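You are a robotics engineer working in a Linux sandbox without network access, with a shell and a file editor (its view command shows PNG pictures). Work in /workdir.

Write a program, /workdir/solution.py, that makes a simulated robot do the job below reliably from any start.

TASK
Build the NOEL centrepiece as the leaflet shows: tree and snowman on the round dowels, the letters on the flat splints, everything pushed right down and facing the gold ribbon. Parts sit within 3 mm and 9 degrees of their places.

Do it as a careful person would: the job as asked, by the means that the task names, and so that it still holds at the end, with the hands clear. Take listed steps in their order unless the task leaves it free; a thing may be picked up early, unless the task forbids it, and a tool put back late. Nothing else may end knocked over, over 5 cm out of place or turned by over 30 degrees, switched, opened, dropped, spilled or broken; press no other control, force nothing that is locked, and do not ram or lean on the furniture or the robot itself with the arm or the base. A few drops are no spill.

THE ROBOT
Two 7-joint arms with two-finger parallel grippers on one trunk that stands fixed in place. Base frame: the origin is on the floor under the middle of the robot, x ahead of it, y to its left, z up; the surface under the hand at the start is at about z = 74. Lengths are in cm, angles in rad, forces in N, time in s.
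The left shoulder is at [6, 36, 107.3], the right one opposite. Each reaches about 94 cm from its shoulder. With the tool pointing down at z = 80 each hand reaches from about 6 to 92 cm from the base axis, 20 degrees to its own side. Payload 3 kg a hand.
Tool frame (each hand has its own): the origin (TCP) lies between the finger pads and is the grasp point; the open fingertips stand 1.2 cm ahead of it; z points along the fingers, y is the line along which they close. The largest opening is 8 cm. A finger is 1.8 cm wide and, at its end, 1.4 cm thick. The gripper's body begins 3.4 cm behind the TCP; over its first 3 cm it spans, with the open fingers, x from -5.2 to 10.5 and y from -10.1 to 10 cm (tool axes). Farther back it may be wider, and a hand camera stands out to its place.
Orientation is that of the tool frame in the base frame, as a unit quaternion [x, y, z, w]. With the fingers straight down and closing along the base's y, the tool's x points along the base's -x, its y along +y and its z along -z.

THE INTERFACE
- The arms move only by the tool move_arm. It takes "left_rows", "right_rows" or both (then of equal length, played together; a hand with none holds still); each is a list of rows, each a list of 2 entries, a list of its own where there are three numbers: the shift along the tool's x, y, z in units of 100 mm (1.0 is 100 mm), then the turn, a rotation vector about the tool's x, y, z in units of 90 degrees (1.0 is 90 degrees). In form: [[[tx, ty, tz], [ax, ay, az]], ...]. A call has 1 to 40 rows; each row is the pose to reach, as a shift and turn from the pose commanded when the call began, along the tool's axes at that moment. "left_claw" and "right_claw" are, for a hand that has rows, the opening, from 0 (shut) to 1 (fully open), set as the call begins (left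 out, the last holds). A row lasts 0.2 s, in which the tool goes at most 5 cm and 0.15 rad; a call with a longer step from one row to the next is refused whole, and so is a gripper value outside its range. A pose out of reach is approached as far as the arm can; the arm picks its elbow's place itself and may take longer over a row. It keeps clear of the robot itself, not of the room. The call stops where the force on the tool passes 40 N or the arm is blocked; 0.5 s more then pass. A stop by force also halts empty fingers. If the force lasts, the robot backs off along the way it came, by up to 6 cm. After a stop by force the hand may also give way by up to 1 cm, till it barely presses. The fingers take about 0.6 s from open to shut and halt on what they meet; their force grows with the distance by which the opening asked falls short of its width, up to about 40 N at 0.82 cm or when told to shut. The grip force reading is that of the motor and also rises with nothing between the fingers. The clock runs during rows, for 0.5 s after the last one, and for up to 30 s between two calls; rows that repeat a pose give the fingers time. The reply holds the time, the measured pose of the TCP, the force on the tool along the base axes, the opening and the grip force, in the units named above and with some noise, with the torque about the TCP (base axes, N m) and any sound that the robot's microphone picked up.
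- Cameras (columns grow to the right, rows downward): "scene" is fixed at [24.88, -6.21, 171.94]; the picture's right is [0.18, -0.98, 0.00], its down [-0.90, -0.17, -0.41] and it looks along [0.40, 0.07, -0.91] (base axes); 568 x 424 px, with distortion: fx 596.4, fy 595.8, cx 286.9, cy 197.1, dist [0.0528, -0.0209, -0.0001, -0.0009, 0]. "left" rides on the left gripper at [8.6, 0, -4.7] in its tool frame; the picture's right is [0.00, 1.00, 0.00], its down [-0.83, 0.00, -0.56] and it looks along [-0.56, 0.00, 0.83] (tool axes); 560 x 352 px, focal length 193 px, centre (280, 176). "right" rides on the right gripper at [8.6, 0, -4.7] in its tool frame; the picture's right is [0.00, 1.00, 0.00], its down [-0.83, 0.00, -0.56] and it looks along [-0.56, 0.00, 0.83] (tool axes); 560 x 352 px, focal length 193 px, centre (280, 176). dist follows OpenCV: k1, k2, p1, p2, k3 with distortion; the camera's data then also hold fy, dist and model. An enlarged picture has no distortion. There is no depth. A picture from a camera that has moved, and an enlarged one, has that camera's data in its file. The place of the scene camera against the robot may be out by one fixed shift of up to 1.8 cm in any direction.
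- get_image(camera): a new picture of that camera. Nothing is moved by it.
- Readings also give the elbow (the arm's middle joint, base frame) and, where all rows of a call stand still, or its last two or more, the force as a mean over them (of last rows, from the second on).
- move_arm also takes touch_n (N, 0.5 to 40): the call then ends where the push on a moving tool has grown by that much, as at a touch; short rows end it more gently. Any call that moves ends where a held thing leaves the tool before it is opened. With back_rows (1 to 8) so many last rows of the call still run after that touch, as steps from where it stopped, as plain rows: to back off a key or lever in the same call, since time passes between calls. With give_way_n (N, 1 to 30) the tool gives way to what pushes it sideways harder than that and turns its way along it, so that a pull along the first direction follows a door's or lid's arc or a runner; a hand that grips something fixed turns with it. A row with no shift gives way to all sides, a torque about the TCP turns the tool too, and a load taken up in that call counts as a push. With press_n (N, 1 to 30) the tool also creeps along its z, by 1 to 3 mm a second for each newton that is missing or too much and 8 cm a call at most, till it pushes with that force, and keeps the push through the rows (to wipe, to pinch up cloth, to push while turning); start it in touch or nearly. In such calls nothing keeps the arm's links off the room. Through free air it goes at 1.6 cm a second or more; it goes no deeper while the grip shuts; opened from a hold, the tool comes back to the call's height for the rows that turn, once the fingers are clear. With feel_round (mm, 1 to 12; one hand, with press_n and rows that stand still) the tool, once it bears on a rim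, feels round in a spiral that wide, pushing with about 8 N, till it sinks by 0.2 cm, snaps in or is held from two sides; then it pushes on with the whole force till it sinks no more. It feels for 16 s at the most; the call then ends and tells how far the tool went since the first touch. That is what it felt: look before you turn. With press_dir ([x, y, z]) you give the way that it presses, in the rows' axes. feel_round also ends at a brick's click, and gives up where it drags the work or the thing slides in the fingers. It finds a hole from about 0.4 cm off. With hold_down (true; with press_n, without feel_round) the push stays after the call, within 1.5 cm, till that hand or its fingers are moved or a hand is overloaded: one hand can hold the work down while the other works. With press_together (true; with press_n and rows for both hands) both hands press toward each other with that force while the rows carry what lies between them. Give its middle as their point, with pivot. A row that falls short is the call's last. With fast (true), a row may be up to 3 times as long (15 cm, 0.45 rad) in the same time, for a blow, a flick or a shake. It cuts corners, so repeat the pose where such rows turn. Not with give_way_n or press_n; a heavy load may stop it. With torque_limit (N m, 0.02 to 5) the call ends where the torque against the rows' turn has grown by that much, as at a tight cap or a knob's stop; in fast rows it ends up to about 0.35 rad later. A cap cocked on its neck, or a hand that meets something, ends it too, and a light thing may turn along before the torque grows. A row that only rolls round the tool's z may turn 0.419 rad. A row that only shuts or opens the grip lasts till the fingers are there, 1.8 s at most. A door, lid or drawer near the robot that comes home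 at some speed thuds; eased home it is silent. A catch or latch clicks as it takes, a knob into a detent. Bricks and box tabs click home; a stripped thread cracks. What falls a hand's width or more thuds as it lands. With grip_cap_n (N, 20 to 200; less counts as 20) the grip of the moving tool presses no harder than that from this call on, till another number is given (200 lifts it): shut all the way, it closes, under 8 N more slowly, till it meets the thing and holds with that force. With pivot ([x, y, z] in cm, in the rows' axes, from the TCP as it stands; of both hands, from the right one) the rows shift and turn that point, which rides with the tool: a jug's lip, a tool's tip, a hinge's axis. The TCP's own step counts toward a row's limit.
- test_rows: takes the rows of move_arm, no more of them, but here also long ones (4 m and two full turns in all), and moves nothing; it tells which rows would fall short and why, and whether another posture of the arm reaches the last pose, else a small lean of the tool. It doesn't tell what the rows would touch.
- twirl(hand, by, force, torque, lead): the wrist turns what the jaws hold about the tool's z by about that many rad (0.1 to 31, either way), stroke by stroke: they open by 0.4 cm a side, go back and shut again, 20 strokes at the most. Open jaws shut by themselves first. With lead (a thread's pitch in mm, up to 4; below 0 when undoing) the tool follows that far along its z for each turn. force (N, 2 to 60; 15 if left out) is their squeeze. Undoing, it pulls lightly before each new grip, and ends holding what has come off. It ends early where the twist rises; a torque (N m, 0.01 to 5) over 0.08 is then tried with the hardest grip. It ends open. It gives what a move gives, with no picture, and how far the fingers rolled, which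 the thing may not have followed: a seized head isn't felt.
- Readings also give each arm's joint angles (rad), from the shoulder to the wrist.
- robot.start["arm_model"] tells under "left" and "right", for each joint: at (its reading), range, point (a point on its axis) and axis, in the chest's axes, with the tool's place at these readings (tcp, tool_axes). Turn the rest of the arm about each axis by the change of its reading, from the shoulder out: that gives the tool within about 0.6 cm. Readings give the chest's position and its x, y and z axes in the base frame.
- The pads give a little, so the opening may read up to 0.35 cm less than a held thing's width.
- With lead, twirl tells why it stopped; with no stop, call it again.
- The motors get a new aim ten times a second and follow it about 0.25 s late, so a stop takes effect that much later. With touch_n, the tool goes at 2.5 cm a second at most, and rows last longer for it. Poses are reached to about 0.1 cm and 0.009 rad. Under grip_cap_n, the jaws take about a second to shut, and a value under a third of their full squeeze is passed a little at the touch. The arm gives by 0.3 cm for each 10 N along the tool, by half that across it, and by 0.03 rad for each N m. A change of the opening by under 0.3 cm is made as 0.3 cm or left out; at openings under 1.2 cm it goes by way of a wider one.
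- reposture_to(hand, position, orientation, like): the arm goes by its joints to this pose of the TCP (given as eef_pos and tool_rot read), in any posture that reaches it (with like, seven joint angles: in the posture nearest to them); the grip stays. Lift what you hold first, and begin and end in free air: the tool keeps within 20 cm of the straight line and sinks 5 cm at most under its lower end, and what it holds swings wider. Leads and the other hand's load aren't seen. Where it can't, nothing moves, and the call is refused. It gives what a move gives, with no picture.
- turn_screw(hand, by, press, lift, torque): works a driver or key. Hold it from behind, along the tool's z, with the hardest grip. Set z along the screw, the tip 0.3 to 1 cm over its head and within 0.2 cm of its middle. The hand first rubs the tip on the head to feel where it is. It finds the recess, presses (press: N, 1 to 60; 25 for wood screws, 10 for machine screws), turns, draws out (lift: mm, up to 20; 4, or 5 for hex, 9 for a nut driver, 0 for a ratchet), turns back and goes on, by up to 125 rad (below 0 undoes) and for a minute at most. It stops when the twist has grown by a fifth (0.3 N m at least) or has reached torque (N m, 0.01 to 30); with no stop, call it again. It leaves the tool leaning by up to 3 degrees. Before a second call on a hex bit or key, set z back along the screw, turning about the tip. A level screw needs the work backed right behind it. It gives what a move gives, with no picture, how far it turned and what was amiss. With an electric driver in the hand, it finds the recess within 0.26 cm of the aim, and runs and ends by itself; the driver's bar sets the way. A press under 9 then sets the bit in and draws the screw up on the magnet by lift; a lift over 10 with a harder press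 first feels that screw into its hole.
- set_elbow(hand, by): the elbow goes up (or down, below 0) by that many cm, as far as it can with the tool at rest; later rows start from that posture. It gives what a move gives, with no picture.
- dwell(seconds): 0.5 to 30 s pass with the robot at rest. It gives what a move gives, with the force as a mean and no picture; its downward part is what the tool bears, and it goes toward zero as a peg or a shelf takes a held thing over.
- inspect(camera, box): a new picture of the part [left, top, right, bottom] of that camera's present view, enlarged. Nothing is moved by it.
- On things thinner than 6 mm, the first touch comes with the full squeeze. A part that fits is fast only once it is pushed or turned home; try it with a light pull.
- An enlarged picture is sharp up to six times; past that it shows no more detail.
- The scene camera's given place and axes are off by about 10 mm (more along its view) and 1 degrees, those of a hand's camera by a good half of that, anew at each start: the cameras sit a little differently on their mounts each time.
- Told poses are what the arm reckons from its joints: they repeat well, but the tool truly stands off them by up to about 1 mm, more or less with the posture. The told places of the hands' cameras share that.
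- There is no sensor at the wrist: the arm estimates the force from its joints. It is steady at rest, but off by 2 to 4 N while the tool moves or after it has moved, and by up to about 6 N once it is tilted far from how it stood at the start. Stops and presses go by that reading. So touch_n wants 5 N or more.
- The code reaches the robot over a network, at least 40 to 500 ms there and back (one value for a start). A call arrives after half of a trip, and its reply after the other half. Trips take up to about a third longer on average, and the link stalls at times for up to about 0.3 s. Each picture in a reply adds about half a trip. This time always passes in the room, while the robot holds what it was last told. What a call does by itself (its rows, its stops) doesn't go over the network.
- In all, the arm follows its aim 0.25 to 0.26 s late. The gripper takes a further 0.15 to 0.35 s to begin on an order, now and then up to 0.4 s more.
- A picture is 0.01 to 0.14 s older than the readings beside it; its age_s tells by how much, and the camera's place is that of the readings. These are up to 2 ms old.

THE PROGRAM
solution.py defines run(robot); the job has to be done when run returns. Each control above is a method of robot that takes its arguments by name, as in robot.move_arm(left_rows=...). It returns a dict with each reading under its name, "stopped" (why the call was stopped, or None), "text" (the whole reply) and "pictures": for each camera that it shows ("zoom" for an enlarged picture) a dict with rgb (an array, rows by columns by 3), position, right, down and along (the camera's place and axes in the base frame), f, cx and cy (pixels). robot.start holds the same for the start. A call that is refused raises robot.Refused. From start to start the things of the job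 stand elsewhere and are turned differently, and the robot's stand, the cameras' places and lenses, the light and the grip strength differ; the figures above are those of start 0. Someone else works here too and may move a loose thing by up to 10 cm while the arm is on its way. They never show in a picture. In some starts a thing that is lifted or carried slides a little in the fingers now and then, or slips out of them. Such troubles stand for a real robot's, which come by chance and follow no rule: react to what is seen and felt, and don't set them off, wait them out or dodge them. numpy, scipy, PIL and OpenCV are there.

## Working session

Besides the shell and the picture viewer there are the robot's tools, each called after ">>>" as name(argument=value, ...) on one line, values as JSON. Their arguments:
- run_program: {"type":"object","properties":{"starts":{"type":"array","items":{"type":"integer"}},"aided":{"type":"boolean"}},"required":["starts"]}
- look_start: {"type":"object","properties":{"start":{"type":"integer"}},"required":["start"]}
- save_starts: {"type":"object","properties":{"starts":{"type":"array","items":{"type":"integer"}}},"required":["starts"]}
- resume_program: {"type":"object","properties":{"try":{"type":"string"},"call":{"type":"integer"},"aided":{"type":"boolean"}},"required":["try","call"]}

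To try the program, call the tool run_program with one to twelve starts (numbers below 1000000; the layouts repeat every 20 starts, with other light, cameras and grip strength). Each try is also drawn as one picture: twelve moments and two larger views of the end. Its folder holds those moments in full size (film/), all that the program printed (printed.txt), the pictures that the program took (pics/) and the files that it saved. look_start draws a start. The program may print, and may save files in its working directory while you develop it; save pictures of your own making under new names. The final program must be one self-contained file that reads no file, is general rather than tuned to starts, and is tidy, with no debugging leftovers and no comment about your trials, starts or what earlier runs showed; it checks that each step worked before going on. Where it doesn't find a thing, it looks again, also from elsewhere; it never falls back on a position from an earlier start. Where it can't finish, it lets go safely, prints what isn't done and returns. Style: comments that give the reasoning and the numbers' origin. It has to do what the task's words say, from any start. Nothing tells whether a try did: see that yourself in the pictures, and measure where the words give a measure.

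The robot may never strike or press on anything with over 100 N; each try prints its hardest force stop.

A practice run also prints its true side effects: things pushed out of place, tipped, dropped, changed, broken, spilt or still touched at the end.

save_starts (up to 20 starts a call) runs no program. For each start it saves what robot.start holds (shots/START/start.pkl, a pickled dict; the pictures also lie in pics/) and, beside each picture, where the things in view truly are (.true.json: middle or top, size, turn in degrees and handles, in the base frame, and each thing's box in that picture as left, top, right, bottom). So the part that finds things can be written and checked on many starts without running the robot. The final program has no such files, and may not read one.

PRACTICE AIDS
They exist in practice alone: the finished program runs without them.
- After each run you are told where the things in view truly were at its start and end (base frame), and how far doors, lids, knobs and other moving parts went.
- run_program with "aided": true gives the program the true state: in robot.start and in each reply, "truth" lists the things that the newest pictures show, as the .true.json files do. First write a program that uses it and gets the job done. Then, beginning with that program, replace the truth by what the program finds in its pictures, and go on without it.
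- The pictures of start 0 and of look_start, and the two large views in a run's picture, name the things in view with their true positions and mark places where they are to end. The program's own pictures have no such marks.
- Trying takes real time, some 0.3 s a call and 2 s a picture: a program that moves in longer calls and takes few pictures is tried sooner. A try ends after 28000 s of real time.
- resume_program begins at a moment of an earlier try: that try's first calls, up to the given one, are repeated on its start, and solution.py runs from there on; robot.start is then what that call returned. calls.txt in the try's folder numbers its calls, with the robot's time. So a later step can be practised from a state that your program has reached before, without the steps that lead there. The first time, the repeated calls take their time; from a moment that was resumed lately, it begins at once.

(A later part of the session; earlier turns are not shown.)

```bash
cd /workdir/dev; cat src/g_job.py
```

```text
# ---------------------------------------------------------------- the job

BERTH = 1.5  # what the hand and its load keep from all things on their way
HOVER = 6.0  # from here the camera shows a part with its neighbours
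TOUCH_FORCE = 8.0  # twice the error of the force reading
# Hand poses for calibration, over the plinth: x, y to the arm's side, z, yaw to that side, pitch.
# Turns about all axes tell the camera's place on the hand from the plinth's place.
CALIBRATION = ((-8, 9, 17, 0, 0), (0, 5, 17, 1.2, 0), (3, 0, 16, 0, 0.3), (-1, -9, 16, -0.2, 0),
               (-7, 0, 16, 0, -0.35), (0, -5, 17, -1.3, 0), (2, 0, 17, -2.9, 0))
# Where to aim again after a miss, along and across the pads. Along them the camera has to judge
# distance, and errs twice as much. A slot takes its splint from 0.9 mm off, or 2 mm lengthwise.
NUDGES = ((0, 0), (0.1, 0.06), (-0.1, -0.06), (0.1, -0.06), (-0.1, 0.06), (0, 0), (0.2, 0), (-0.2, 0))
STAND_OFF = 18  # a hand that has drawn back so far is clear of the other one, however that is turned
MOST_STEPS = 14  # for one part


def viewpoint(target, yaw, back, height, lean=(0, 0, 0)):
    """The tool pose that has the camera so far back from and over a target."""
    tool = tool_pose((0, 0, 0), yaw, lean)
    return shifted(tool, target + turn(EZ * yaw) @ (-back, 0, height) - apply(tool, MOUNT[:3, 3]))


def around(points, margin):
    """The points, each moved out by a margin along every axis."""
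    return (np.reshape(points, (-1, 1, 3)) + margin * np.vstack([np.eye(3), -np.eye(3)])).reshape(-1, 3)


class Job:
    def __init__(self, robot):
        self.arms = []
        self.arms += [Arm(robot, name, self.arms) for name in ("left", "right")]
        self.bench, self.active = None, self.arms[0]

    # ------------------------------------------------------------ getting about

    def route(self, arm, start, goal, load, relief):
        """Up, across as low as is clear, and down."""
        points = hand_points(arm.width, load.grip.width if load else FULL_OPENING)
        if load:
            points = np.vstack([points, apply(load.pose, load.part.shape.skin)])
        path = [start, *arm.between(start, [goal], 1.0, 0.08)]
        height = BERTH + max(p[2, 3] + relief.rise(apply(p, points), BERTH) for p in path)
        return [at_height(p, max(p[2, 3], height)) for p in (start, goal)]

    def over(self, arm, goal):
        """The way from here to a goal, or to as near over it as is clear."""
        return self.route(arm, arm.aim, goal, arm.load, self.bench.relief())

    def park(self, arm):
        """Puts a hand high and out to its side, where the other arm never needs the room."""
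        home = tool_pose((38, 54 * arm.side, 122))
        if gap(arm.aim, home)[0] > 2:
            way = self.over(arm, home) if self.bench else (at_height(arm.aim, 108), home)
            arm.attempt(*way if arm.reaches(*way) else [at_height(arm.aim, 112)])
        if (arm.twist() > 0.45 or gap(arm.aim, home)[0] > 2) and arm.measured[2, 3] > 105:
            arm.untwist(home)

    def call(self, arm):
        """Makes room for an arm."""
        self.active = arm
        for other in self.arms:
            if other is not arm or arm.twist() > 0.75 and not arm.load:
                self.park(other)

    # ------------------------------------------------------------ looking

    def find_plinth(self):
        for x, y in ((36, 24), (46, 20), (30, 30)):
            for arm in self.arms:
                arm.move(at_height(arm.aim, 112), tool_pose((x, y * arm.side, 112)))
            plinth = guess_plinth([arm.picture() for arm in self.arms])
            if plinth is not None:
                yield plinth

    def calibrate(self, arm, plinth):
        """Finds the camera's mount and white from the plinth's holes. Returns the plinth's pose, or None."""
        self.call(arm)
        views, pixels = [], []
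        for x, y, z, yaw, pitch in CALIBRATION:
            goal = tool_pose(plinth[:3, 3] + (x, y * arm.side, z), yaw * arm.side, EY * pitch)
            if arm.reaches(goal):
                arm.move(goal)
                views.append(arm.picture(around(apply(plinth, PLINTH.corners * (1, 1, 0)), 0.5)))
        # The plinth's outline looks the same from both ends; its holes don't.
        flips = [(p, [match_holes(view, p) for view in views]) for p in (plinth, plinth @ pose(axes=turn(EZ * np.pi)))]
        plinth, matches = max(flips, key=lambda flip: sum(score for _, score in flip[1]))
        pixels = [holes for holes, _ in matches]
        if np.isfinite(pixels).sum() < 2 * 20:
            return None
        mount, plinth, miss = calibrate(views, pixels, plinth)
        if miss > 0.08:
            return None
        arm.mount, arm.gains = mount, white_gains(views, plinth)
        return plinth

    def nearest_arm(self, point):
        return min(self.arms, key=lambda arm: np.linalg.norm(arm.shoulder - point))

    def look_round(self, arm, target, back=14, height=30, turned=0.0, points=None):
        """Views of a place from four sides: wide ones, or enlarged to some points."""
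        self.call(arm)
        views, outward = [], unit(np.cross(EZ, target - arm.shoulder))
        for yaw in (-3.0, -1.55, 0, 1.4):
            # A lean moves the wrist 7 cm from or to the shoulder, and the lens is wide enough for it.
            for lean in (0, 0.35, -0.35):
                goal = viewpoint(target, (yaw + turned) * arm.side, back, height, outward * lean)
                way = self.over(arm, goal) if self.bench else [at_height(arm.aim, goal[2, 3]), goal]
                if arm.reaches(*way):
                    arm.move(*way)
                    views.append(arm.panorama() if points is None else arm.picture(points))
                    break
        return views

    def prepare(self):
        """Calibrates both cameras on the plinth, and finds everything else with them."""
        for guess in self.find_plinth():
            views, plinths = [], []
            for arm in self.arms:
                plinths.append(self.calibrate(arm, guess))
                if plinths[-1] is None:
                    break
                views += self.look_round(arm, apply(plinths[-1], (4, 0, BOARD_TOP)) + EY * 23 * arm.side)
            else:
                self.bench = Bench(pose(np.mean(plinths, 0)[:3, 3], plinths[0][:3, :3]))
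                self.bench.find(views)
                return
        raise Mishap("the plinth was not found")

    def find_missing(self):
        """Looks for what is missing: where it was last, then all over, from new sides each time.
        Returns whether all is found."""
        bench = self.bench
        sides = [apply(bench.frame, (4, y, BOARD_TOP)) for y in (23, -23, 0)]
        for (turned, back, height), side in itertools.product(((0, 14, 28), (0.5, 10, 22), (-0.5, 16, 34)), (None, *sides)):
            missing = [thing for thing in bench.things if thing.pose is None]
            last = [np.r_[thing.last_place[:2], sides[0][2]] for thing in missing if thing.last_place is not None]
            for target in last[:1] if side is None else [side] * bool(missing):
                bench.find(self.look_round(self.nearest_arm(target), target, back, height, turned))
        return all(thing.pose is not None for thing in bench.things)

    def circle(self, arm, part):
        """Close views of a part from four sides, low enough to show a ball's beads."""
        return self.look_round(arm, part.place(), 11, 13, points=around(apply(part.pose, part.shape.corners), 1.0))

    def study(self, part):
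        """Looks at a loose part closely, and searches anew if it isn't as it seemed from afar."""
        bench, place = self.bench, part.place()
        arm = self.nearest_arm(place)
        views = self.circle(arm, part)
        if len(views) < 2:
            return
        placed, score = bench.refined(part, part.pose, views)
        if score > 1.4 * bench.SURE:
            part.pose = bench.settled(part, placed)
            return
        views = self.look_round(arm, place, 9, 18)
        part.lose()
        bench.find(views)
        if part.pose is None:
            part.mirages.append(place)
            raise Mishap("it is not where it seemed to be")

    def views_of(self, arm, points, tool):
        """Close views of points from both sides of a tool pose, and from more nearly above. The arm
        keeps its posture, so its small errors are the same in these views as in the work that follows."""
        views = []
        for x, y in ((0, 4), (-6, 0), (0, -4)):
            way = self.over(arm, shifted(tool, (tool[:3, :2] @ (x, y)) * (1, 1, 0)))
            if arm.reaches(*way):
                arm.move(*way)
                views.append(arm.picture(points))
        return views

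    def in_hand(self, arm, rises=(0,)):
        """The pose of the held part in the tool frame. It may have ridden up by one of the rises,
        or else have slid or turned between the pads."""
        part, grip, last = arm.load
        if not arm.holds():
            raise Mishap("it is not in the hand")
        view = arm.picture(around(apply(arm.measured @ last, part.shape.corners), 1.0))
        # The pads give by 1 mm for each 10 N. A rigid part gets the same leeway in its width as
        # foam does, or the blur of its edges would pass for a change of distance.
        squash = min((arm.width + 0.01 * arm.squeeze) / grip.width, 1) if part.foam else 1
        pads = pose(EZ * PAD_MIDDLE)
        turns = [EY * 0, EY * 0.2, EY * -0.2] + [EZ * 0.25, EZ * -0.25] * (part.shape.paint == "white")
        guesses = [shifted(view.tool @ last, EZ * rise) for rise in rises]
        for turned, x, z in itertools.product(turns, (0, 0.6, -0.6), (0, 0.6, -0.6, 1.2, -1.2)):
            guesses.append(view.tool @ pads @ pose((x, 0, z), turn(turned)) @ inverse(pads) @ last)
        held, best, full = last, 0, None
        for count, guess in enumerate(guesses, 1):
            placed, score, seen = self.bench.fit(
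                part, guess, [view], spread=(0.15, 0.08, 0.12, 0.02, 0.06, 0.05), axes=view.tool[:3, :3],
                pivot=apply(inverse(last), EZ * PAD_MIDDLE), squash=(squash, 0.04), slack=1e-3)
            full = full or seen
            if full < 2.5 * part.shape.radius:  # its neighbours hide it
                break
            # A pose that hides the part behind the fingers has few edges to get wrong.
            merit = score * min(1.2 * seen / full, 1) - 0.06 * (count > len(rises))
            if merit > best + 0.01:
                held, best = inverse(view.tool) @ placed, merit
            if count >= len(rises) and best > (0.88 if part.shape.paint in ("red", "wood") else 0.72):
                break
        else:
            if best < 0.3:
                raise Mishap("it can't be made out in the hand")
        distance, angle = gap(held, last)
        if distance > 0.3 or angle > 0.1:
            arm.load = Load(part, grip, held)
        # The squash draws a slot that is off the middle of the grip towards it.
        return pose(held[:3, 3] * (1, squash, 1), held[:3, :3])

    def sight(self, arm, part, hover):
        """Where a part's hole opens, or its peg ends, as this hand sees it."""
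        bench, peg = self.bench, part.peg
        mouth = apply(bench.frame, part.seat + EZ * part.depth)
        views = self.views_of(arm, around(mouth, 2.5 if peg else 1.5), hover)
        if peg:
            placed, score, seen = bench.fit(peg, peg.pose, views, spread=(0.3, 0.3, 0.1, 0.03, 0.03, 0.05),
                                            pivot=EZ * peg.height, slack=0.02)
            if seen > 1 and score < 0.3:
                peg.lose()
                peg.done = False
                raise Mishap(f"{peg.name} is not in its place")
            peg.pose = placed
            return apply(placed, EZ * peg.height)
        seen = [hole_near(view, mouth) for view in views]
        return np.mean([point for point in seen if point is not None] or [mouth], 0)

    def examine(self, part):
        """Looks at a part on its seat from the front. It is done if it sits as it should."""
        bench, guess = self.bench, part.pose
        for arm, yaw in itertools.product(sorted(self.arms, key=lambda arm: arm is not self.active), (0, 0.6, -0.6)):
            self.call(arm)
            views = self.views_of(arm, around(apply(guess, part.shape.corners), 1.0), viewpoint(part.place(), yaw, 11, 13))
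            if len(views) > 1:
                break
        fits = [bench.fit(part, shifted(guess, EZ * z), views, spread=(0.25, 0.25, 0.3, 0.05, 0.05, 0.15), slack=0.02)
                for z in np.arange(0, part.slide + 1.1, 0.5)]
        placed, score, _ = max(fits, key=lambda entry: entry[1])
        part.done = False
        if score < 0.35:
            part.lose()
            raise Mishap("it is not on its seat")
        part.pose = placed
        part.pose = bench.refined(part, placed, views + (self.circle(arm, part) if part.ball else []))[0]
        faults = bench.faults(part)
        part.done = not faults
        if faults:
            print(f"{part.name}: it is " + " and ".join(faults))

    # ------------------------------------------------------------ handling

    def feasible(self, plans, limit=np.inf):
        """The best of the plans that its arm can follow all the way."""
        tried = []
        for plan in plans:
            arm, part = plan.arm, plan.part
            grasp, release = plan.start @ plan.grip.tool, shifted(plan.goal @ plan.grip.tool, EZ * plan.rise)
            if plan.cost > limit or len(tried) == 15:
                break
            if any(other is arm and gap(grasp, a)[1] + gap(release, b)[1] < 0.2 for other, a, b in tried):
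                continue
            tried.append((arm, grasp, release))
            self.call(arm)
            load, hover = Load(part, plan.grip, inverse(plan.grip.tool)), shifted(release, EZ * (part.depth + 4 - plan.rise))
            if arm.reaches(*self.over(arm, shifted(grasp, EZ * HOVER)), grasp,
                           *self.route(arm, grasp, hover, load, self.bench.relief(part)), release):
                return plan
        return None

    def detour(self, planner, limit):
        """A plan that stands a part elsewhere, from where it can be seated."""
        part = planner.part
        grasps = planner.grasps(part.pose, part.grips + (part.spares if part.fallen() else []))
        for spot in planner.free_spots():
            firsts = filter(None, (planner.plans(grasps, [goal]) for goal in planner.stood_on(spot)))
            legs = [(first, planner.to_seat(first[0].goal)) for first in firsts]
            for first, second in sorted(filter(all, legs), key=lambda leg: leg[0][0].cost + 2 * leg[1][0].cost)[:3]:
                plan = first[0].cost < limit and self.feasible(second, limit) and self.feasible(first, limit)
                if plan:
                    return plan
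        return None

    def clearing(self, part, limit):
        """A plan that takes the neighbour away that hinders the fingers most."""
< truncated lines 286-331 >
...ip]):
            raise Mishap("the grip has no room")
        grasp = part.pose @ grip.tool
        arm.move(at_height(grasp, arm.aim[2, 3]), shifted(grasp, EZ * 4))
        if arm.attempt(grasp, step=0.5, touch_n=TOUCH_FORCE) and arm.measured[2, 3] > grasp[2, 3] + 0.2:
            raise Mishap("the fingers met something")

    def take(self, plan):
        """Closes on a part, anew until the grip is steady and central: a ball may dodge the pads."""
        arm, part, grip = plan.arm, plan.part, plan.grip
        shut = grip.shut
        for tries_left in reversed(range(5 if shut else 1)):
            if not self.bench.refit(part, [arm.picture(around(apply(part.pose, part.shape.corners), 0.8))]):
                raise Mishap("it has moved")
            shift = (part.pose @ grip.tool - arm.measured)[:3, 3] * (1, 1, 0)
            if np.linalg.norm(shift) > 0.08:
                arm.move(shifted(arm.aim, shift), step=0.3)
            if part.fallen() and not part.stances:  # a lying stick is lower than a picture is exact
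                arm.attempt(arm.aim @ pose(EZ * 0.8), step=0.04, touch_n=TOUCH_FORCE)
            stood, steady = part.pose, arm.close(shut)
            # The jaws centre the part and square it to the pads.
            slid = (inverse(arm.measured) @ stood @ grip.tool)[:3, 3] * (1, 0, 1)
            arm.load = Load(part, grip, pose(slid) @ inverse(grip.tool))
            part.lose()
            held = self.in_hand(arm) if arm.holds() or not tries_left else arm.load.pose
            # Fingers that a deep squash holds off their aim start to hunt later on: ask for less.
            held_off = arm.width > shut + 0.05 and grip.width - shut > 0.4
            if not tries_left or steady and not held_off and arm.holds() and abs((held @ grip.tool)[0, 3]) < 0.5:
                return
            if held_off:
                shut = min(shut + 0.15 * (grip.width - grip.shut), grip.width - 0.22)
            arm.claw(plan.opening)
            part.pose, arm.load = shifted(stood, (arm.measured @ held - stood)[:3, 3] * (1, 1, 0)), None

    def pick(self, plan):
        arm = plan.arm
        self.approach(plan)
        if not plan.part.fallen() and plan.part.pose[2, 3] < self.bench.frame[2, 3] - 1:
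            plan.part.origin = plan.part.pose
        self.take(plan)
        arm.move(shifted(arm.aim, EZ * 3), step=0.5, touch_n=2 * TOUCH_FORCE)
        arm.move(*self.over(arm, arm.aim))
        self.in_hand(arm)

    def present(self, giver):
        """Holds a part out for the other hand. Returns that hand's plan and where it has to grasp."""
        part, grip, _ = giver.load
        planner, seen = Planner(self.bench, self.arms, part), self.in_hand(giver)
        for _ in range(3):  # it may slide on the way
            held = seen
            for _, tool, plan in planner.meetings(giver, grip, held)[:40:2]:
                grasp = tool @ held @ plan.grip.tool
                if giver.reaches(*self.over(giver, tool)) and plan.arm.reaches(grasp @ pose(EZ * -STAND_OFF), grasp):
                    giver.move(*self.over(giver, tool))
                    seen = self.in_hand(giver)
                    if gap(seen, held)[0] < 0.25:
                        return plan, giver.measured @ seen @ plan.grip.tool
                    break
        raise Mishap("the hands can't meet")

    def hand_over(self, giver):
        """Passes the held part to the other hand, in a grip that has it upright. Returns that hand's plan."""
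        plan, grasp = self.present(giver)
        taker, part = plan.arm, plan.part
        # The full squeeze would pull foam out of the other hand. As far as both close the same way,
        # the foam is narrow from the giver's squash, and springs back more slowly than it falls.
        shut = plan.grip.shut or (plan.grip.width - 0.5 if part.foam else 0)
        squash = 1 - (giver.width - 0.1) / giver.load.grip.width
        try:
            taker.move(grasp @ pose(EZ * -STAND_OFF), grasp @ pose(EZ * -4), opening=plan.opening)
            taker.move(grasp, step=0.5, touch_n=TOUCH_FORCE)
            taker.close(shut * (1 - squash * (giver.measured[:3, 1] @ grasp[:3, 1]) ** 2))
            if not taker.holds():
                raise Mishap("the other hand missed it")
        except Mishap:
            taker.claw(plan.opening)
            self.withdraw(taker)
            raise
        giver.claw(giver.load.grip.width + 2 * LET_GO)
        giver.load, taker.load = None, Load(part, plan.grip, inverse(plan.grip.tool))
        self.withdraw(giver)
        self.call(taker)
        if part.foam and not plan.grip.shut:
            taker.close(0)
        self.in_hand(taker)
        return plan

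    def withdraw(self, arm):
        """Takes an empty hand back along its fingers, and out of the way."""
        arm.attempt(arm.aim @ pose(EZ * -3), step=0.8)
        arm.attempt(arm.aim @ pose(EZ * (3 - STAND_OFF)))
        self.park(arm)

    def let_go(self, arm, placed):
        part, grip, _ = arm.load
        arm.claw(grip.width + 2 * LET_GO)
        part.pose, arm.load = placed, None
        arm.move(shifted(arm.aim, EZ * 3), step=0.8)

    def line_up(self, arm, entry):
        """Brings the held part just over an entry. Returns the aim for the tool, in the part's frame.
        The arm stops up to 1 mm off its aim, but by much the same all the way down: that is allowed for."""
        allowance = np.zeros(3)
        for height in (1.2, 0.65, 0.3):
            held = self.in_hand(arm) if height > 0.5 else held
            target = shifted(entry, EZ * height)
            arm.move(shifted(target, allowance) @ inverse(held), step=1.5, touch_n=TOUCH_FORCE)
            allowance += (target - arm.measured @ held)[:3, 3] * (1, 1, 0)
        return inverse(entry) @ shifted(entry, allowance) @ inverse(held)

    def sink(self, arm, goal, tool, way):
        """Pushes the held part down its last way to a pose. Returns whether it went on rather than
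        stood on a rim: then it rides up in the fingers before the arm feels it, so the picture decides."""
        arm.attempt(at_height(goal @ tool, arm.aim[2, 3]), goal @ tool, step=0.12, touch_n=1.25 * TOUCH_FORCE)
        x, y, z = (arm.measured @ self.in_hand(arm, (0, way / 2, way)) - goal)[:3, 3]
        return z < way - 0.17 and (np.hypot(x, y) < 0.3 or not arm.load.part.peg)

    def insert(self, plan):
        arm, part, grip, seat = plan.arm, plan.part, plan.grip, plan.goal
        planner = Planner(self.bench, [arm], part)
        for _ in NUDGES:
            hover = shifted(seat @ inverse(arm.load.pose), EZ * (part.depth + 4))
            along, across = NUDGES[part.aims % len(NUDGES)]
            nudge = along * np.cross(EZ, hover[:3, 1]) + across * hover[:3, 1]
            entry = pose(self.sight(arm, part, hover) + nudge * (1, 1, 0), seat[:3, :3])
            arm.move(*self.over(arm, hover))
            tool = self.line_up(arm, entry)
            # A loose dowel is drawn upright by what goes onto it; a splint stays as it was seen.
            end = seat if part.peg and part.peg.shape is DOWEL else at_height(entry, seat[2, 3])
            rise = planner.release(arm, end @ tool, grip, part.slide)[1]
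            if rise > part.slide + 0.3:
                raise Mishap("it has slid too far in the fingers")
            part.aims += 1
            if self.sink(arm, shifted(entry, -EZ * 0.55), tool, 0.55):
                # Squashed foam has a narrow hole, and would jam on the peg and ride up in a light grip.
                if grip.shut and arm.width < grip.width - 0.45:
                    arm.claw(grip.width - 0.3)
                # Where the hand has room, go 1 mm past the seat: the arm's give makes that 3 N.
                last = shifted(end, EZ * (min(rise, part.slide) or -0.1))
                arm.attempt(last @ tool, step=0.25, touch_n=1.5 * TOUCH_FORCE)
                # What is not well in its hole would topple. What pinches its peg drops on as it springs back.
                if part.depth > HOLE_DEPTH or self.sink(arm, last, tool, part.depth if part.peg else 0.8):
                    return self.let_go(arm, end)
            arm.move(at_height(arm.aim, hover[2, 3]), step=1.0)
            self.in_hand(arm)
        raise Mishap("it won't go on")

    def adjust(self, plan):
        """Turns a part that is on its peg and pushes it down, in a grip too loose to narrow its hole."""
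        arm, part, grip = plan.arm, plan.part, plan.grip
        self.approach(plan)
        arm.close(grip.width - 0.35 if part.foam else 0)
        arm.load = Load(part, grip, inverse(arm.measured) @ part.pose)
        goal = shifted(plan.goal, EZ * (plan.rise or -0.1) + (part.pose - plan.goal)[:3, 3] * (1, 1, 0)) @ inverse(arm.load.pose)
        # Turned on what lies under it, it would take that along.
        lifted = shifted(arm.aim, EZ * 0.15)
        arm.attempt(lifted, at_height(goal, lifted[2, 3]), goal, step=0.25, touch_n=1.5 * TOUCH_FORCE)
        self.let_go(arm, plan.goal)

    def set_down(self, plan):
        arm, goal = plan.arm, shifted(plan.goal, EZ * plan.rise)
        for _ in ("across", "down"):
            arm.move(*self.over(arm, goal @ inverse(arm.load.pose)))
        tool = goal @ inverse(self.in_hand(arm))
        arm.move(at_height(tool, arm.aim[2, 3]), shifted(tool, EZ * 0.8), step=1.5, touch_n=TOUCH_FORCE)
        arm.attempt(tool, step=0.15, touch_n=TOUCH_FORCE)
        self.let_go(arm, plan.goal)
        plan.part.moved = True

    def drag(self, part):
        """Slides or rolls a part into the open under the fingertips. Returns whether there was a way."""
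        for arm, tool, shift in itertools.islice(Planner(self.bench, self.arms, part).drags(), 0, 100, 5):
            self.call(arm)
            way = self.over(arm, shifted(tool, EZ * HOVER))
            if arm.reaches(*way, tool, shifted(tool, shift)):
                arm.move(*way, opening=0)
                views = [arm.picture(around(apply(part.pose, part.shape.corners), 1.5))]
                seen = inverse(part.pose) @ tool
                if not self.bench.refit(part, views):
                    raise Mishap("it has moved")
                tool = pose((part.pose @ seen)[:3, 3], tool[:3, :3])
                arm.move(at_height(tool, arm.aim[2, 3]), shifted(tool, EZ * 0.6), step=1.0, touch_n=TOUCH_FORCE)
                arm.attempt(shifted(tool, EZ * -0.3), step=0.06, touch_n=TOUCH_FORCE)
                arm.attempt(arm.aim, arm.aim, shifted(arm.aim, shift), step=0.2, press_n=TOUCH_FORCE)
                part.lose()
                part.moved = False
                arm.move(shifted(arm.aim, EZ * 3), step=0.5)
                return True
        return False

    def put_away(self, arm):
        """Puts the held part back where it stood, or stands it on a free spot, or else lays it there."""
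        part, grip, held = arm.load
        planner = Planner(self.bench, [arm], part)
        spots = planner.free_spots()
        goals = [(0, part.origin, 0)] if part.origin is not None else []
        goals += [(0.5, goal, 0) for spot in spots for goal in planner.stood_on(spot) if part.stances]
        goals += [(9, part.shape.set_on(spot, axes), 1.5) for spot in spots for axes in turns_about_z(DOWN @ held[:3, :3], 8)]
        releases = [(cost, goal, *planner.release(arm, goal @ inverse(held), grip, fall)) for cost, goal, fall in goals]
        self.call(arm)
        for plan in by_cost(Plan(cost + more, arm, part, grip, 0, None, goal, rise) for cost, goal, more, rise in releases):
            tool = shifted(plan.goal, EZ * plan.rise) @ inverse(held)
            if arm.reaches(*self.over(arm, tool), tool):
                return self.set_down(plan)
        raise Mishap("there is no place to put it")

    def recover(self):
        """After a mishap: lifts the hands clear and frees them."""
        for arm in self.arms:
            try:
                if arm.load:
                    arm.load.part.last_place = arm.measured[:3, 3]
                    if not arm.holds():
                        arm.claw(arm.load.grip.width + 2 * LET_GO)
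                        arm.load = None
                arm.move(*self.over(arm, arm.aim))
                if arm.load:
                    self.put_away(arm)
            except Mishap:
                pass
            if arm.load:
                arm.load.part.last_place = arm.measured[:3, 3]
                arm.claw(arm.load.grip.width + 2 * LET_GO)
                arm.load = None
            if arm.twist() > 0.45:
                self.park(arm)

    # ------------------------------------------------------------ the whole

    def step(self, part):
        """Does the next thing for a part, as it stands now. The next step checks that."""
        bench = self.bench
        if not bench.threaded(part) and (part.ball or part.steps > 1):
            self.study(part)
        if bench.threaded(part):
            self.examine(part)
        if part.done:
            return
        plan = self.next_step(part)
        if not plan and not bench.threaded(part):
            if part.fallen() and self.drag(part):
                return
            plan = self.clearing(part, np.inf)  # more than one neighbour may have to go
        if not plan:
            raise Mishap("there is no room for a grip")
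        if bench.threaded(part):
            return self.adjust(plan)
        self.pick(plan)
        if plan.goal is plan.start:
            plan = self.hand_over(plan.arm)
            if part.foam:  # a squash that suits a hand-over is too deep for its hole
                return self.put_away(plan.arm)
        if gap(plan.goal, bench.seat(plan.part))[0] < 0.01:
            self.insert(plan)
        else:
            self.set_down(plan)

    def build(self):
        """Works on the first part that isn't done, until all are. Returns whether they are."""
        while part := next((part for part in self.bench.parts if not part.done), None):
            part.steps += 1
            try:
                if part.steps > MOST_STEPS or not self.find_missing():
                    return False
                self.step(part)
            except Mishap as mishap:
                print(f"{part.name}: {mishap}")
                self.recover()
        return True

    def work(self):
        try:
            self.prepare()
            if self.build():
                # Later work may have disturbed what was done before: go over all that shows once more.
                for part in self.bench.parts:
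                    part.done = not part.peg
                self.build()
            for arm in self.arms:
                self.park(arm)
        except Mishap as mishap:
            print(f"Stopped: {mishap}")
        undone = [part.name for part in self.bench.parts if not part.done] if self.bench else ["all"]
        print("Not done: " + ", ".join(undone) if undone else "The centrepiece is built.")


def run(robot):
    Job(robot).work()
```

```bash
cd /workdir/dev; sed -n 283,334p src/g_job.py; cat src/d_arm.py
```

```text
    def clearing(self, part, limit):
        """A plan that takes the neighbour away that hinders the fingers most."""
        options = []
        for other in self.bench.loose_near(part, 12):
            planner = Planner(self.bench, self.arms, part, other)
            cost = next((plan.cost for plan in itertools.chain(planner.to_seat(part.pose), planner.relays())), np.inf)
            if cost <= limit:
                options.append((cost, np.linalg.norm(other.place() - part.place()), other))
        for *_, other in sorted(options, key=lambda option: option[:2]):
            mover = Planner(self.bench, self.arms, other)
            goals = [goal for spot in mover.free_spots(8) if np.linalg.norm(spot - part.place()) > 10
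                     for goal in mover.stood_on(spot)]
            plan = self.feasible(mover.plans(mover.grasps(other.pose, other.grips), goals), limit)
            if plan:
                return plan
        return None

    def shifting(self, planner):
        """A plan that lays a part in the open, where more grips have room. It lies as it does now,
        but for a ball: that can only be seated by its sides, so these are brought level."""
        part = planner.part
        spots, stances = [s for s in planner.free_spots() if np.linalg.norm(s - part.place()) > 5], [part.pose[:3, :3]]
        if part.ball:
            spots, stances = spots[:1], [turn(swing(down, -EZ)) for down in spiral(60) if abs(down[1]) < 0.4 and down[0] > -0.6]
        goals = [part.shape.set_on(spot, axes) for spot in spots for stance in stances for axes in turns_about_z(stance, 8)]
        return self.feasible(planner.plans(planner.grasps(part.pose, part.grips + part.spares)[:40], goals, 1.0))

    def next_step(self, part):
        """The plan that seats a part. Where that is tight or out of reach, one that makes it much easier, or None."""
        planner = Planner(self.bench, self.arms, part)
        plan = self.feasible(planner.to_seat(part.pose))
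        if not self.bench.threaded(part) and (not plan or plan.cost > 3.2 and not part.moved):
            limit = plan.cost - 1.2 if plan else 100
            plan = (self.feasible(planner.relays(), limit) or part.stances and self.detour(planner, limit)
                    or self.clearing(part, limit) or plan or (None if part.moved else self.shifting(planner)))
        return plan

    def approach(self, plan):
        """Brings the open fingers round a part."""
        arm, part, grip, bench = plan.arm, plan.part, plan.grip, self.bench
        part.pose = plan.start
        self.call(arm)
        arm.move(*self.over(arm, shifted(part.pose @ grip.tool, EZ * HOVER)), opening=plan.opening)
        # Someone may have moved things meanwhile: look before going down, and again before closing.
        wide, views = arm.picture(), [arm.picture(around(apply(part.pose, part.shape.corners), 1.5))]
        if not all([*(bench.refit(other, [wide], False) for other in bench.loose_near(part, 14)), bench.refit(part, views)]):
            raise Mishap("something has been moved")
        if not Planner(bench, [arm], part).grasps(part.pose, [grip]):
            raise Mishap("the grip has no room")
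        grasp = part.pose @ grip.tool
        arm.move(at_height(grasp, arm.aim[2, 3]), shifted(grasp, EZ * 4))
# ---------------------------------------------------------------- the arms

DOWN = np.diag([-1.0, 1.0, -1.0])  # fingers straight down, closing along the base's y
# A hand camera in its tool frame, from the robot's data. Columns: right, down, along.
MOUNT = pose((8.58, 0, -4.63), np.array([[0, 1, 0], [-0.8268, 0, -0.5625], [-0.5625, 0, 0.8268]]).T)
CAMERA_F, CAMERA_SIZE = 193.4, (560, 352)
FULL_OPENING, MOST_ROWS = 8.0, 40
STEEPEST = 1.1  # leaning further at the table, the hand would bring the forearm down among the things
UNTWISTED = [0, -0.8, 0, 2.65, 0, 1.3, 0]  # joint angles with the hand pointing down near the shoulder

Load = namedtuple("Load", "part grip pose")  # what a hand holds, how, and its pose in the tool frame


class Mishap(Exception):
    """A step did not go as planned."""


def tool_pose(place, yaw=0.0, lean=(0, 0, 0)):
    """The tool pointing down, turned by yaw about the vertical, then leaned by a rotation vector."""
    return pose(place, turn(lean) @ turn(EZ * yaw) @ DOWN)


def yaw_and_lean(tool):
    lean = swing(-EZ, tool[:3, 2])
    flat = turn(-lean) @ tool[:3, :3] @ DOWN
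    return np.arctan2(flat[1, 0], flat[0, 0]), lean


class Arm:
    """One arm with its camera. Rows are relative to the commanded pose, which no reading
    gives, so that pose is tracked here as the aim."""

    def __init__(self, robot, name, both):
        self.robot, self.name, self.both = robot, name, both
        self.side = 1 if name == "left" else -1
        self.shoulder = np.array([6.0, 36.0 * self.side, 107.3])
        self.mount, self.gains = MOUNT, np.ones(3)  # the camera's true mount and white, once calibrated
        self.trim = np.eye(4)  # from the TCP's reading to the TCP that goes with the camera's told place
        self.load = None
        self.read(robot.start)
        self.aim = self.measured

    def read(self, reply):
        axes = Rotation.from_quat(reply[self.name + "_tool_rot"]).as_matrix()
        self.measured = pose(reply[self.name + "_eef_pos"], axes) @ self.trim
        self.joints = np.array(reply[self.name + "_joint angles"])
        self.force = np.array(reply[self.name + "_contact_force"])
        self.width, self.squeeze = reply[self.name + "_gripper_width"], reply[self.name + "_grasp_force"]

    def wrist_yaw(self, tool):
        """The tool's yaw, unwrapped to what the last joint can reach, and the margin to that
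        joint's stops. The joint reads about the yaw less the bearing from the shoulder, and
        runs from -3.65 to 2.08 rad (mirrored in the two arms)."""
        away = tool[:3, 3] - self.shoulder
        middle = np.arctan2(away[1], away[0]) - self.side * 0.785
        off = wrap(yaw_and_lean(tool)[0] - middle)
        return middle + off, 2.86 - abs(off)

    def stretch(self, tool):
        """How far the wrist is from the shoulder. By the arm's model it lies 21 cm behind the TCP
        and 8.8 cm off the tool's axis, on the arm's side."""
        away = apply(tool, EZ * -21) - self.shoulder
        return np.hypot(away @ tool[:3, 2], np.linalg.norm(np.cross(away, tool[:3, 2])) - 8.8)

    def strain(self, tool, steepest=STEEPEST, leeway=0.5):
        """A cost for leaning the tool and for nearing a joint's stop. The elbow is straight at a stretch
        of 72 cm and shut at 21; there the arm swings into a posture that reaches less."""
        margin, lean, stretch = self.wrist_yaw(tool)[1], np.arccos(np.clip(-tool[2, 2], -1, 1)), self.stretch(tool)
        if margin < 0.1 or lean > steepest or not 23 < stretch < 70:
            return np.inf
        return (2 * max(leeway - margin, 0) - 0.02 * margin + 0.1 * max(stretch - 60, 28 - stretch, 0) + 0.01 * stretch
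                + 1.5 * lean ** 2)

    def between(self, start, goals, step=4.0, turn_step=0.13):
        """Poses on straight lines from start through the goals, turning the way round that the wrist allows."""
        poses = []
        for a, b in zip([start, *goals], goals):
            ends = np.array([(*p[:3, 3], self.wrist_yaw(p)[0], *yaw_and_lean(p)[1]) for p in (a, b)])
            change = ends[1] - ends[0]
            angle = abs(change[3]) + np.linalg.norm(change[4:])
            count = int(np.ceil(max(np.linalg.norm(change[:3]) / step, angle / turn_step, 1e-6)))
            poses += [tool_pose(v[:3], v[3], v[4:]) for v in np.linspace(*ends, count + 1)[1:]]
        return poses

    def rows(self, poses):
        rows, turned = [], np.zeros(3)
        for step in (self.trim @ inverse(self.aim) @ p @ inverse(self.trim) for p in poses):
            # Past half a turn, the rotation vector has to run on rather than flip.
            short = rotvec_of(step)
            turned = min((short, short - 2 * np.pi * unit(short)), key=lambda v: np.linalg.norm(v - turned))
            rows.append([list(step[:3, 3] / 10), list(turned / (np.pi / 2))])
        return {self.name + "_rows": rows}

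    def reaches(self, *goals):
        """Whether the arm can follow straight lines through the goals."""
        if min(map(self.stretch, self.between(self.aim, goals, 3, 0.3))) < min(22.5, self.stretch(self.aim)):
            return False
        try:
            return "fall short" not in self.robot.test_rows(**self.rows(self.between(self.aim, goals, 20, 0.7)))["text"]
        except self.robot.Refused:
            return False

    def twist(self):
        """Where the upper arm passes the vertical, the joints at its two ends wind up against each other,
        by up to about 0.8 rad. Wound up, the shoulder meets its stop in front of the robot."""
        return abs(self.joints[2])

    def untwist(self, goal):
        """Goes to a pose in free air by the joints, with the elbow up."""
        told = goal @ inverse(self.trim)
        try:
            reply = self.robot.reposture_to(hand=self.name, position=list(told[:3, 3]), like=UNTWISTED,
                                            orientation=list(Rotation.from_matrix(told[:3, :3]).as_quat()))
        except self.robot.Refused:
            return
        for arm in self.both:
            arm.read(reply)
            arm.aim = arm.measured

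    def play(self, poses, **options):
        """One call through the poses. Returns why it stopped, or None."""
        try:
            reply = self.robot.move_arm(**self.rows(poses), **options)
        except self.robot.Refused as refusal:
            raise Mishap(f"a move was refused ({refusal})")
        for arm in self.both:
            arm.read(reply)
            # After a stop, and at rest in free air, the commanded pose is the measured one.
            if reply["stopped"] or gap(poses[0], poses[-1])[0] > 2 and "touch_n" not in options:
                arm.aim = arm.measured
            elif arm is self:
                arm.aim = poses[-1]
        distance, angle = gap(poses[-1], self.measured)
        return reply["stopped"] or ("the arm fell short" if distance > 1 or angle > 0.05 else None)

    def attempt(self, *goals, step=4.0, opening=None, **options):
        """Moves along straight lines through the goals. Returns why it stopped, or None."""
        if opening is not None:
            options[self.name + "_claw"] = float(opening / FULL_OPENING)
        poses = [*self.between(self.aim, goals, step), goals[-1]]  # the repeat lets it settle
        alarms = 0
        while poses:
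            why = self.play(poses[:MOST_ROWS], **options)
            if not why:
                poses = poses[MOST_ROWS:]
            elif "left the tool" in why and alarms < 3 and (not self.load or self.holds()):
                # Foam that settles in the jaws is reported as lost, too: go on from here.
                nearest = np.argmin([np.dot(gap(self.aim, p), (1, 10)) for p in poses[:MOST_ROWS]])
                poses, alarms = self.between(self.aim, [*poses[nearest + 1:], poses[-1]], step), alarms + 1
            else:
                return why
        return None

    def move(self, *goals, **options):
        why = self.attempt(*goals, **options)
        if why:
            raise Mishap(why)

    def wait(self):
        self.read(self.robot.dwell(seconds=0.5))

    def claw(self, opening, cap=200, rest=2):
        """Sets the fingers, which start up to 0.75 s late and take up to 1 s. Returns whether they
        came to rest for that many half seconds: on foam they overshoot and may hunt."""
        self.play([self.aim] * 4, **{self.name + "_claw": float(opening / FULL_OPENING)}, grip_cap_n=cap)
        widths = [self.width]
        for _ in range(3 * rest):
            self.wait()
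            widths.append(self.width)
            if len(widths) > rest and np.ptp(widths[-rest - 1:]) < 0.08:
                return True
        return False

    def close(self, opening):
        """Closes to an opening, or shut with the least force. Returns whether the fingers came to rest."""
        return self.claw(opening, rest=5) if opening else self.claw(0, cap=20)

    def holds(self):
        """Whether the fingers press on something. Empty, they read under 0.3 N unless they are shut."""
        for _ in range(3):
            if self.squeeze > 0.6 and self.width > 0.08:
                return True
            self.wait()
        return False

    def view(self, reply, camera):
        """The view in a reply. Hand and eye have to agree, so the readings are trimmed to it."""
        view = View(reply["pictures"][camera], self)
        change = inverse(self.measured) @ view.tool
        self.trim, self.aim, self.measured = squared(self.trim @ change), squared(self.aim @ change), view.tool
        return view

    def picture(self, points=None):
        """A picture, enlarged to the given points if there are any."""
        if points is None:
            return self.view(self.robot.get_image(camera=self.name), self.name)
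        seen = apply(inverse(self.measured @ self.mount), points)
        size = np.array(CAMERA_SIZE, float)
        pixels = np.clip(CAMERA_F * seen[:, :2] / np.maximum(seen[:, 2:], 1) + size / 2, 0, size)
        low, high = pixels.min(0), pixels.max(0)
        half = size / 2 * np.clip(((high - low) / size).max(), 1 / 6, 1)  # sharp up to six times
        middle = np.clip((low + high) / 2, half, size - half)
        window = [int(round(v)) for v in (*(middle - half), *(middle + half))]
        return self.view(self.robot.inspect(camera=self.name, box=window), "zoom")

    def panorama(self):
        """The camera's whole view at twice the size, from its four quarters."""
        width, height = CAMERA_SIZE[0] // 2, CAMERA_SIZE[1] // 2
        quarters = [self.robot.inspect(camera=self.name, box=[x, y, x + width, y + height])["pictures"]["zoom"]
                    for y in (0, height) for x in (0, width)]
        return View({**quarters[0], "rgb": stitch([quarter["rgb"] for quarter in quarters])}, self)
```

```bash
cd /workdir/dev; cat src/f_plan.py src/d_hand.py
```

```text
# ---------------------------------------------------------------- choosing a grip

# Start and goal are the part's poses. The hand opens to `opening`, and lets go `rise` over the goal.
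# A plan whose goal is its start only takes the part up, to pass it to the other hand.
Plan = namedtuple("Plan", "cost arm part grip opening start goal rise")
TOUCH, GAP = 0.25, 0.18  # the hand keeps at least this far from things: sideways, and over them
LET_GO = 0.3  # how far each finger opens past a part to let it go
MEETING = (48, 0, 105)  # between the shoulders, and half a palm's length over the finished tree


def crowding(relief, points):
    """A cost for coming close to things."""
    return sum(cost for berth, cost in ((0.5, 1.0), (0.75, 0.4), (1.25, 0.2)) if relief.rise(points, berth) > 0)


def trail(points, step):
    """Points of a hand, with where they are as it comes or leaves along its fingers."""
    return np.vstack([points - EZ * step * k for k in range(3)])


def by_cost(plans):
    return sorted((plan for plan in plans if plan.cost < np.inf), key=lambda plan: plan.cost)


class Planner:
    """Weighs the ways to take one part from one pose to another."""

    def __init__(self, bench, arms, part, *without):
        self.bench, self.arms, self.part = bench, arms, part
        self.around = bench.relief(part, *without)
        self.hands, self.releases, self.seatings = {}, {}, {}

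    def hand(self, tool, *openings):
        if openings not in self.hands:
            self.hands[openings] = hand_points(*openings)
        return apply(tool, self.hands[openings])

    def grasps(self, start, grips):
        """A plan to take the part up from a pose, for each arm and each of the grips that has room."""
        itself, found = Relief([(self.part.shape, start)], 0), []
        for grip in grips:
            tool, options = start @ grip.tool, []
            for room, cost in ((0.7, 0), (0.4, 0.5)) if -tool[2, 2] > np.cos(STEEPEST) else ():
                opening = min(grip.width + 2 * room, FULL_OPENING)
                points, closed = self.hand(tool, opening), self.hand(tool, grip.width)
                if max(self.around.rise(points, TOUCH), self.around.rise(closed, 0), itself.rise(points, 0)) < -GAP:
                    options.append((grip.cost + cost + crowding(self.around, points), opening))
            if options:
                cost, opening = min(options)
                found += [Plan(cost + arm.strain(tool), arm, self.part, grip, opening, start, start, 0) for arm in self.arms]
        return by_cost(found)

    def release(self, arm, tool, grip, slide):
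        """The cost of letting go with the tool at a pose, and how far it has to stay above that."""
        key = (np.round(tool, 2) + 0.0).tobytes(), grip.width, slide
        if key not in self.releases:
            points = self.hand(tool, grip.width, grip.width + 2 * LET_GO)
            rise = max(self.around.rise(points, TOUCH) + GAP, 0)
            cost = 0.1 * rise + crowding(self.around, points + EZ * (rise + GAP)) if rise <= slide else np.inf
            self.releases[key] = {other: (cost + other.strain(shifted(tool, EZ * rise)), rise) for other in self.arms}
        return self.releases[key][arm]

    def plans(self, grasps, goals, slide=0.0):
        """The ways from any of the grasps to any of the goals, the best first."""
        found = []
        for plan, goal in itertools.product(grasps, goals):
            if -(goal @ plan.grip.tool)[2, 2] > np.cos(STEEPEST):
                cost, rise = self.release(plan.arm, goal @ plan.grip.tool, plan.grip, slide)
                found.append(plan._replace(cost=plan.cost + cost, goal=goal, rise=rise))
        return by_cost(found)

    def seating(self, grasps):
        return self.plans(grasps, self.part.turns(self.bench.seat(self.part)), self.part.slide)

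    def to_seat(self, start):
        return self.seating(self.grasps(start, self.part.grips))

    def free_spots(self, count=4):
        """Points on the board with the most room round them, near ones first, 5 cm apart or more."""
        bench = self.bench
        cells = apply(bench.frame, np.mgrid[-8:15:1.0, -34:35:1.0, BOARD_TOP:0:9].reshape(3, -1).T)
        vacant = np.uint8(self.around.grown[0] < cells[0, 2] + 0.1)
        room = cv2.distanceTransform(vacant, cv2.DIST_L2, 5)[tuple(self.around.cells(cells).T)] * Relief.CELL
        merit = np.minimum(room, 7) - 0.1 * np.linalg.norm(cells - self.part.place(), axis=1)
        spots = []
        for k in np.argsort(-merit):
            if room[k] > 4 and len(spots) < count and all(np.linalg.norm(cells[k] - spot) >= 5 for spot in spots):
                spots.append(cells[k])
        return spots

    def stood_on(self, spot):
        """The part standing on a spot, in eight turns."""
        return [self.part.shape.set_on(spot, axes) for axes in turns_about_z(np.eye(3), 8)]

    # ------------------------------------------------------------ where no grip has room

    def ways_out(self):
        """(cost, shift) for the straight ways on which the part can slide, those that end in the open first."""
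        points, found = apply(self.part.pose, self.part.shape.skin), []
        ground = points[:, 2].min()
        for way in lathe([(1, 0)], 16):
            for length in range(1, 3 if self.part.ball else 7):  # a ball would roll out from under the fingers
                moved = points + way * length
                # The table may end a few cm past the board.
                here, there = (self.bench.off_board(p.mean(0)) for p in (points, moved))
                if self.around.rise(moved, 0) > 0.3 or there > max(here, 2.5):
                    break
                tight = sum(self.around.heights(moved, berth).max() > ground + 0.4 for berth in (1, 2, 3))
                falls = self.around.heights(moved).min() < ground - 0.4
                found.append((tight + 1.5 * falls + 0.1 * abs(length - 3), way * length))
        return sorted(found, key=lambda entry: entry[0])

    def touches(self):
        """(cost, arm, tool pose) for the ways to set the shut fingertips on the part, over its weight if they can."""
        itself, found = Relief([(self.part.shape, self.part.pose)], 0), []
        weight = apply(self.part.pose, self.part.shape.skin.mean(0))
        sole = np.mgrid[-0.6:0.7:0.2, -1.2:1.3:0.2, 1.2:2].reshape(3, -1).T  # the fingers' ends, less a rim of 3 mm
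        for shift, yaw, lean in itertools.product(np.mgrid[-1.2:1.3:0.6, -1.2:1.3:0.6, :1].reshape(3, -1).T, ALL_ROUND[::2],
                                                  (0 * EX, *lathe([(0.3, 0)], 4))):
            tool = tool_pose(weight + shift, yaw, lean)
            tool = shifted(tool, EZ * itself.rise(self.hand(tool, 0), 0))
            points = apply(tool, sole)
            bearing = points[points[:, 2] - itself.heights(points) < 0.15]
            if len(bearing) and self.around.rise(self.hand(tool, 0), TOUCH) < 0:
                cost = np.linalg.norm((bearing.mean(0) - weight)[:2]) + 2 / len(bearing) + crowding(self.around, self.hand(tool, 0) + EZ * GAP)
                found += [(cost + arm.strain(tool), arm, tool) for arm in self.arms]
        return sorted((entry for entry in found if entry[0] < np.inf), key=lambda entry: entry[0])

    def drags(self):
        """(arm, tool pose, shift) for the ways to drag the part under the fingertips, the best first."""
        pairs = itertools.product(self.ways_out(), self.touches()[:40])
        for (_, shift), (_, arm, tool) in sorted(pairs, key=lambda pair: pair[0][0] + pair[1][0]):
            if all(self.around.rise(self.hand(tool, 0) + share * shift, TOUCH) < 0 for share in (0.25, 0.5, 0.75, 1)):
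                yield arm, tool, shift

    # ------------------------------------------------------------ from hand to hand

    def takers(self, giver, grip, held, margin):
        """Plans by which the other hand can take the part out of a grip and seat it, the best first."""
        part, taker = self.part, next(arm for arm in self.arms if arm is not giver)
        if taker not in self.seatings:
            plans = self.seating([Plan(g.cost, taker, part, g, g.width + 1.2, None, None, 0) for g in part.grips])
            self.seatings[taker] = by_cost({id(plan.grip): plan for plan in reversed(plans)}.values())
        fingers = KDTree(trail(finger_points(grip.shut or grip.width, grip.width + 2 * LET_GO), 1.5))
        body = KDTree(trail(HAND_SKIN, 3))
        for plan in self.seatings[taker]:
            tool = held @ plan.grip.tool
            if tool[2, 2] < 0.2:  # the hands come from sides that are about a right angle apart, or more
                tips = apply(tool, trail(finger_points(plan.opening, plan.grip.shut or plan.grip.width), 1.5))
                # Each tool stands 1 mm off its reading, and 0.01 rad, which tells at the palms' ends.
                if not any(np.isfinite(tree.query(points, distance_upper_bound=berth + margin)[0]).any() for tree, points, berth in (
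                        (fingers, tips, 0.25), (body, tips, 0.5), (fingers, apply(tool, HAND_SKIN), 0.5),
                        (body, apply(tool, trail(HAND_SKIN, 3)), 0.6))):
                    if part.shape.distance(apply(plan.grip.tool, trail(hand_points(plan.opening), 1.5))).min() > 0.15:
                        yield plan

    def meetings(self, giver, grip, held, margin=0.0):
        """(cost, the giver's tool pose, the taker's plan) for the ways to meet, the easiest first.
        Each hand points towards the other, so that the arms don't cross."""
        found = []
        for plan in itertools.islice(self.takers(giver, grip, held, margin), 8):
            for lean, bearing, yaw in itertools.product(np.arange(0.3, 1.6, 0.21), (0, 0.4), ALL_ROUND):
                mine = tool_pose(MEETING, yaw, turn(EZ * bearing * giver.side) @ EX * -lean * giver.side)
                theirs = mine @ held @ plan.grip.tool
                if theirs[1, 2] * giver.side > 0.25 and theirs[0, 2] > -0.2:
                    strain = giver.strain(mine, 1.6, 0.9) + plan.arm.strain(theirs, 1.6, 0.9)
                    found.append((plan.cost + 0.3 * strain, mine, plan))
        return sorted((entry for entry in found if entry[0] < np.inf), key=lambda entry: entry[0])

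    def relays(self):
        """Plans to take a fallen part up so that the other hand can get at it, the best first."""
        part = self.part
        starts = [part.pose] if part.stances else [part.pose, part.end_for_end(part.pose)]
        plans = by_cost(plan for start in starts if part.fallen() for plan in self.grasps(start, part.spares))
        for margin, plan in itertools.product((0.3, 0), plans[:60]):  # the part may shift as the jaws close
            if self.meetings(plan.arm, plan.grip, inverse(plan.grip.tool), margin):
                yield plan
# ---------------------------------------------------------------- room for the hand

# One finger in the tool frame, its pad's face on y = 0: the tip, then the shank that flares out behind.
FINGER = Shape([("white", box((-0.92, -0.03, -0.9), (0.92, 1.48, 1.2))),
                ("white", np.vstack([box((-0.95, 0.6, -0.9), (0.95, 1.48, -0.89)),
                                     box((-1.1, 1.6, -3.6), (1.1, 2.8, -2.3))]))], spacing=0.15)
PAD_MIDDLE = 0.3  # ahead of the TCP
# The rest of the hand as it shows in the other hand's camera, grown by 2 mm: the palm's front and
# back, the box beside it, the camera's stalk, the camera and the wrist.
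HAND_SKIN = np.vstack([Convex(corners).skin(spacing) for corners, spacing in (
    (box((-2.5, -10.4, -6), (2.5, 10.4, -3.2)), 0.5), (box((-3.2, -10.4, -11), (3.2, 10.4, -5.8)), 0.7),
    (box((-5.4, -1.8, -8.2), (-2.5, 1.8, -4.4)), 0.5), (box((2, -0.9, -9.2), (8, 0.9, -4.8)), 0.5),
    (box((7.1, -2, -8.2), (11.5, 2, -3.4)), 0.5), (lathe([(5.7, -10.8), (7, -28)], 16), 1.0))])


def in_the_way(view, shape):
    """What the hand puts between its camera and a shape: its fingers and what they hold."""
    things = [(FINGER, pose(EY * side * view.opening / 2, turn(EZ * np.pi * (side < 0)))) for side in (1, -1)]
    if view.load and view.load.part.shape is not shape:
        things.append((view.load.part.shape, view.load.pose))
    return [(thing, view.tool @ where) for thing, where in things]


def finger_points(*openings):
    """Points all over the fingers, at each of the openings."""
    return np.vstack([(FINGER.skin + EY * opening / 2) * (1, side, 1) for side in (1, -1) for opening in openings])


def hand_points(*openings):
    return np.vstack([HAND_SKIN, finger_points(*openings)])


class Relief:
    """How high things stand over each cell of the table. The hand always comes and leaves straight
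    down and up, so what is clear of this relief is clear on the way, too."""
    CELL, CORNER, SIZE = 0.125, np.array([10.0, -70.0]), np.array([880, 1120])

    def __init__(self, things, floor):
        heights = np.full(self.SIZE, floor, np.float32)
        for shape, placed in things:
            for piece in shape.pieces:
                corners = self.cells(apply(placed, piece.corners))
                window = tuple(map(slice, corners.min(0), corners.max(0) + 1))
                places = np.moveaxis(np.mgrid[window], 0, -1) * self.CELL + self.CORNER - placed[:2, 3]
                normals = piece.normals @ placed[:3, :3].T
                slopes = np.where(np.abs(normals[:, 2]) < 1e-6, 1e-6, normals[:, 2])
                levels = placed[2, 3] - (places @ normals[:, :2].T + piece.offsets) / slopes
                top, bottom = levels[..., slopes > 0].min(-1), levels[..., slopes < 0].max(-1)
                heights[window] = np.maximum(heights[window], np.where(top > bottom, top, floor))
        self.grown = {0: heights}

    def cells(self, points):
        return np.clip(np.rint((points[..., :2] - self.CORNER) / self.CELL).astype(int), 0, self.SIZE - 1)

    def heights(self, points, berth=0):
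        """The height of the highest thing within a berth of each point, seen from above."""
        if berth not in self.grown:
            size = 2 * round(berth / self.CELL) + 1
            self.grown[berth] = cv2.dilate(self.grown[0], cv2.getStructuringElement(cv2.MORPH_ELLIPSE, (size, size)))
        return self.grown[berth][tuple(self.cells(points).T)]

    def rise(self, points, berth):
        """How far points have to be raised to be clear by a berth; below 0 if they are clear."""
        return (self.heights(points, berth) - points[:, 2]).max()
```

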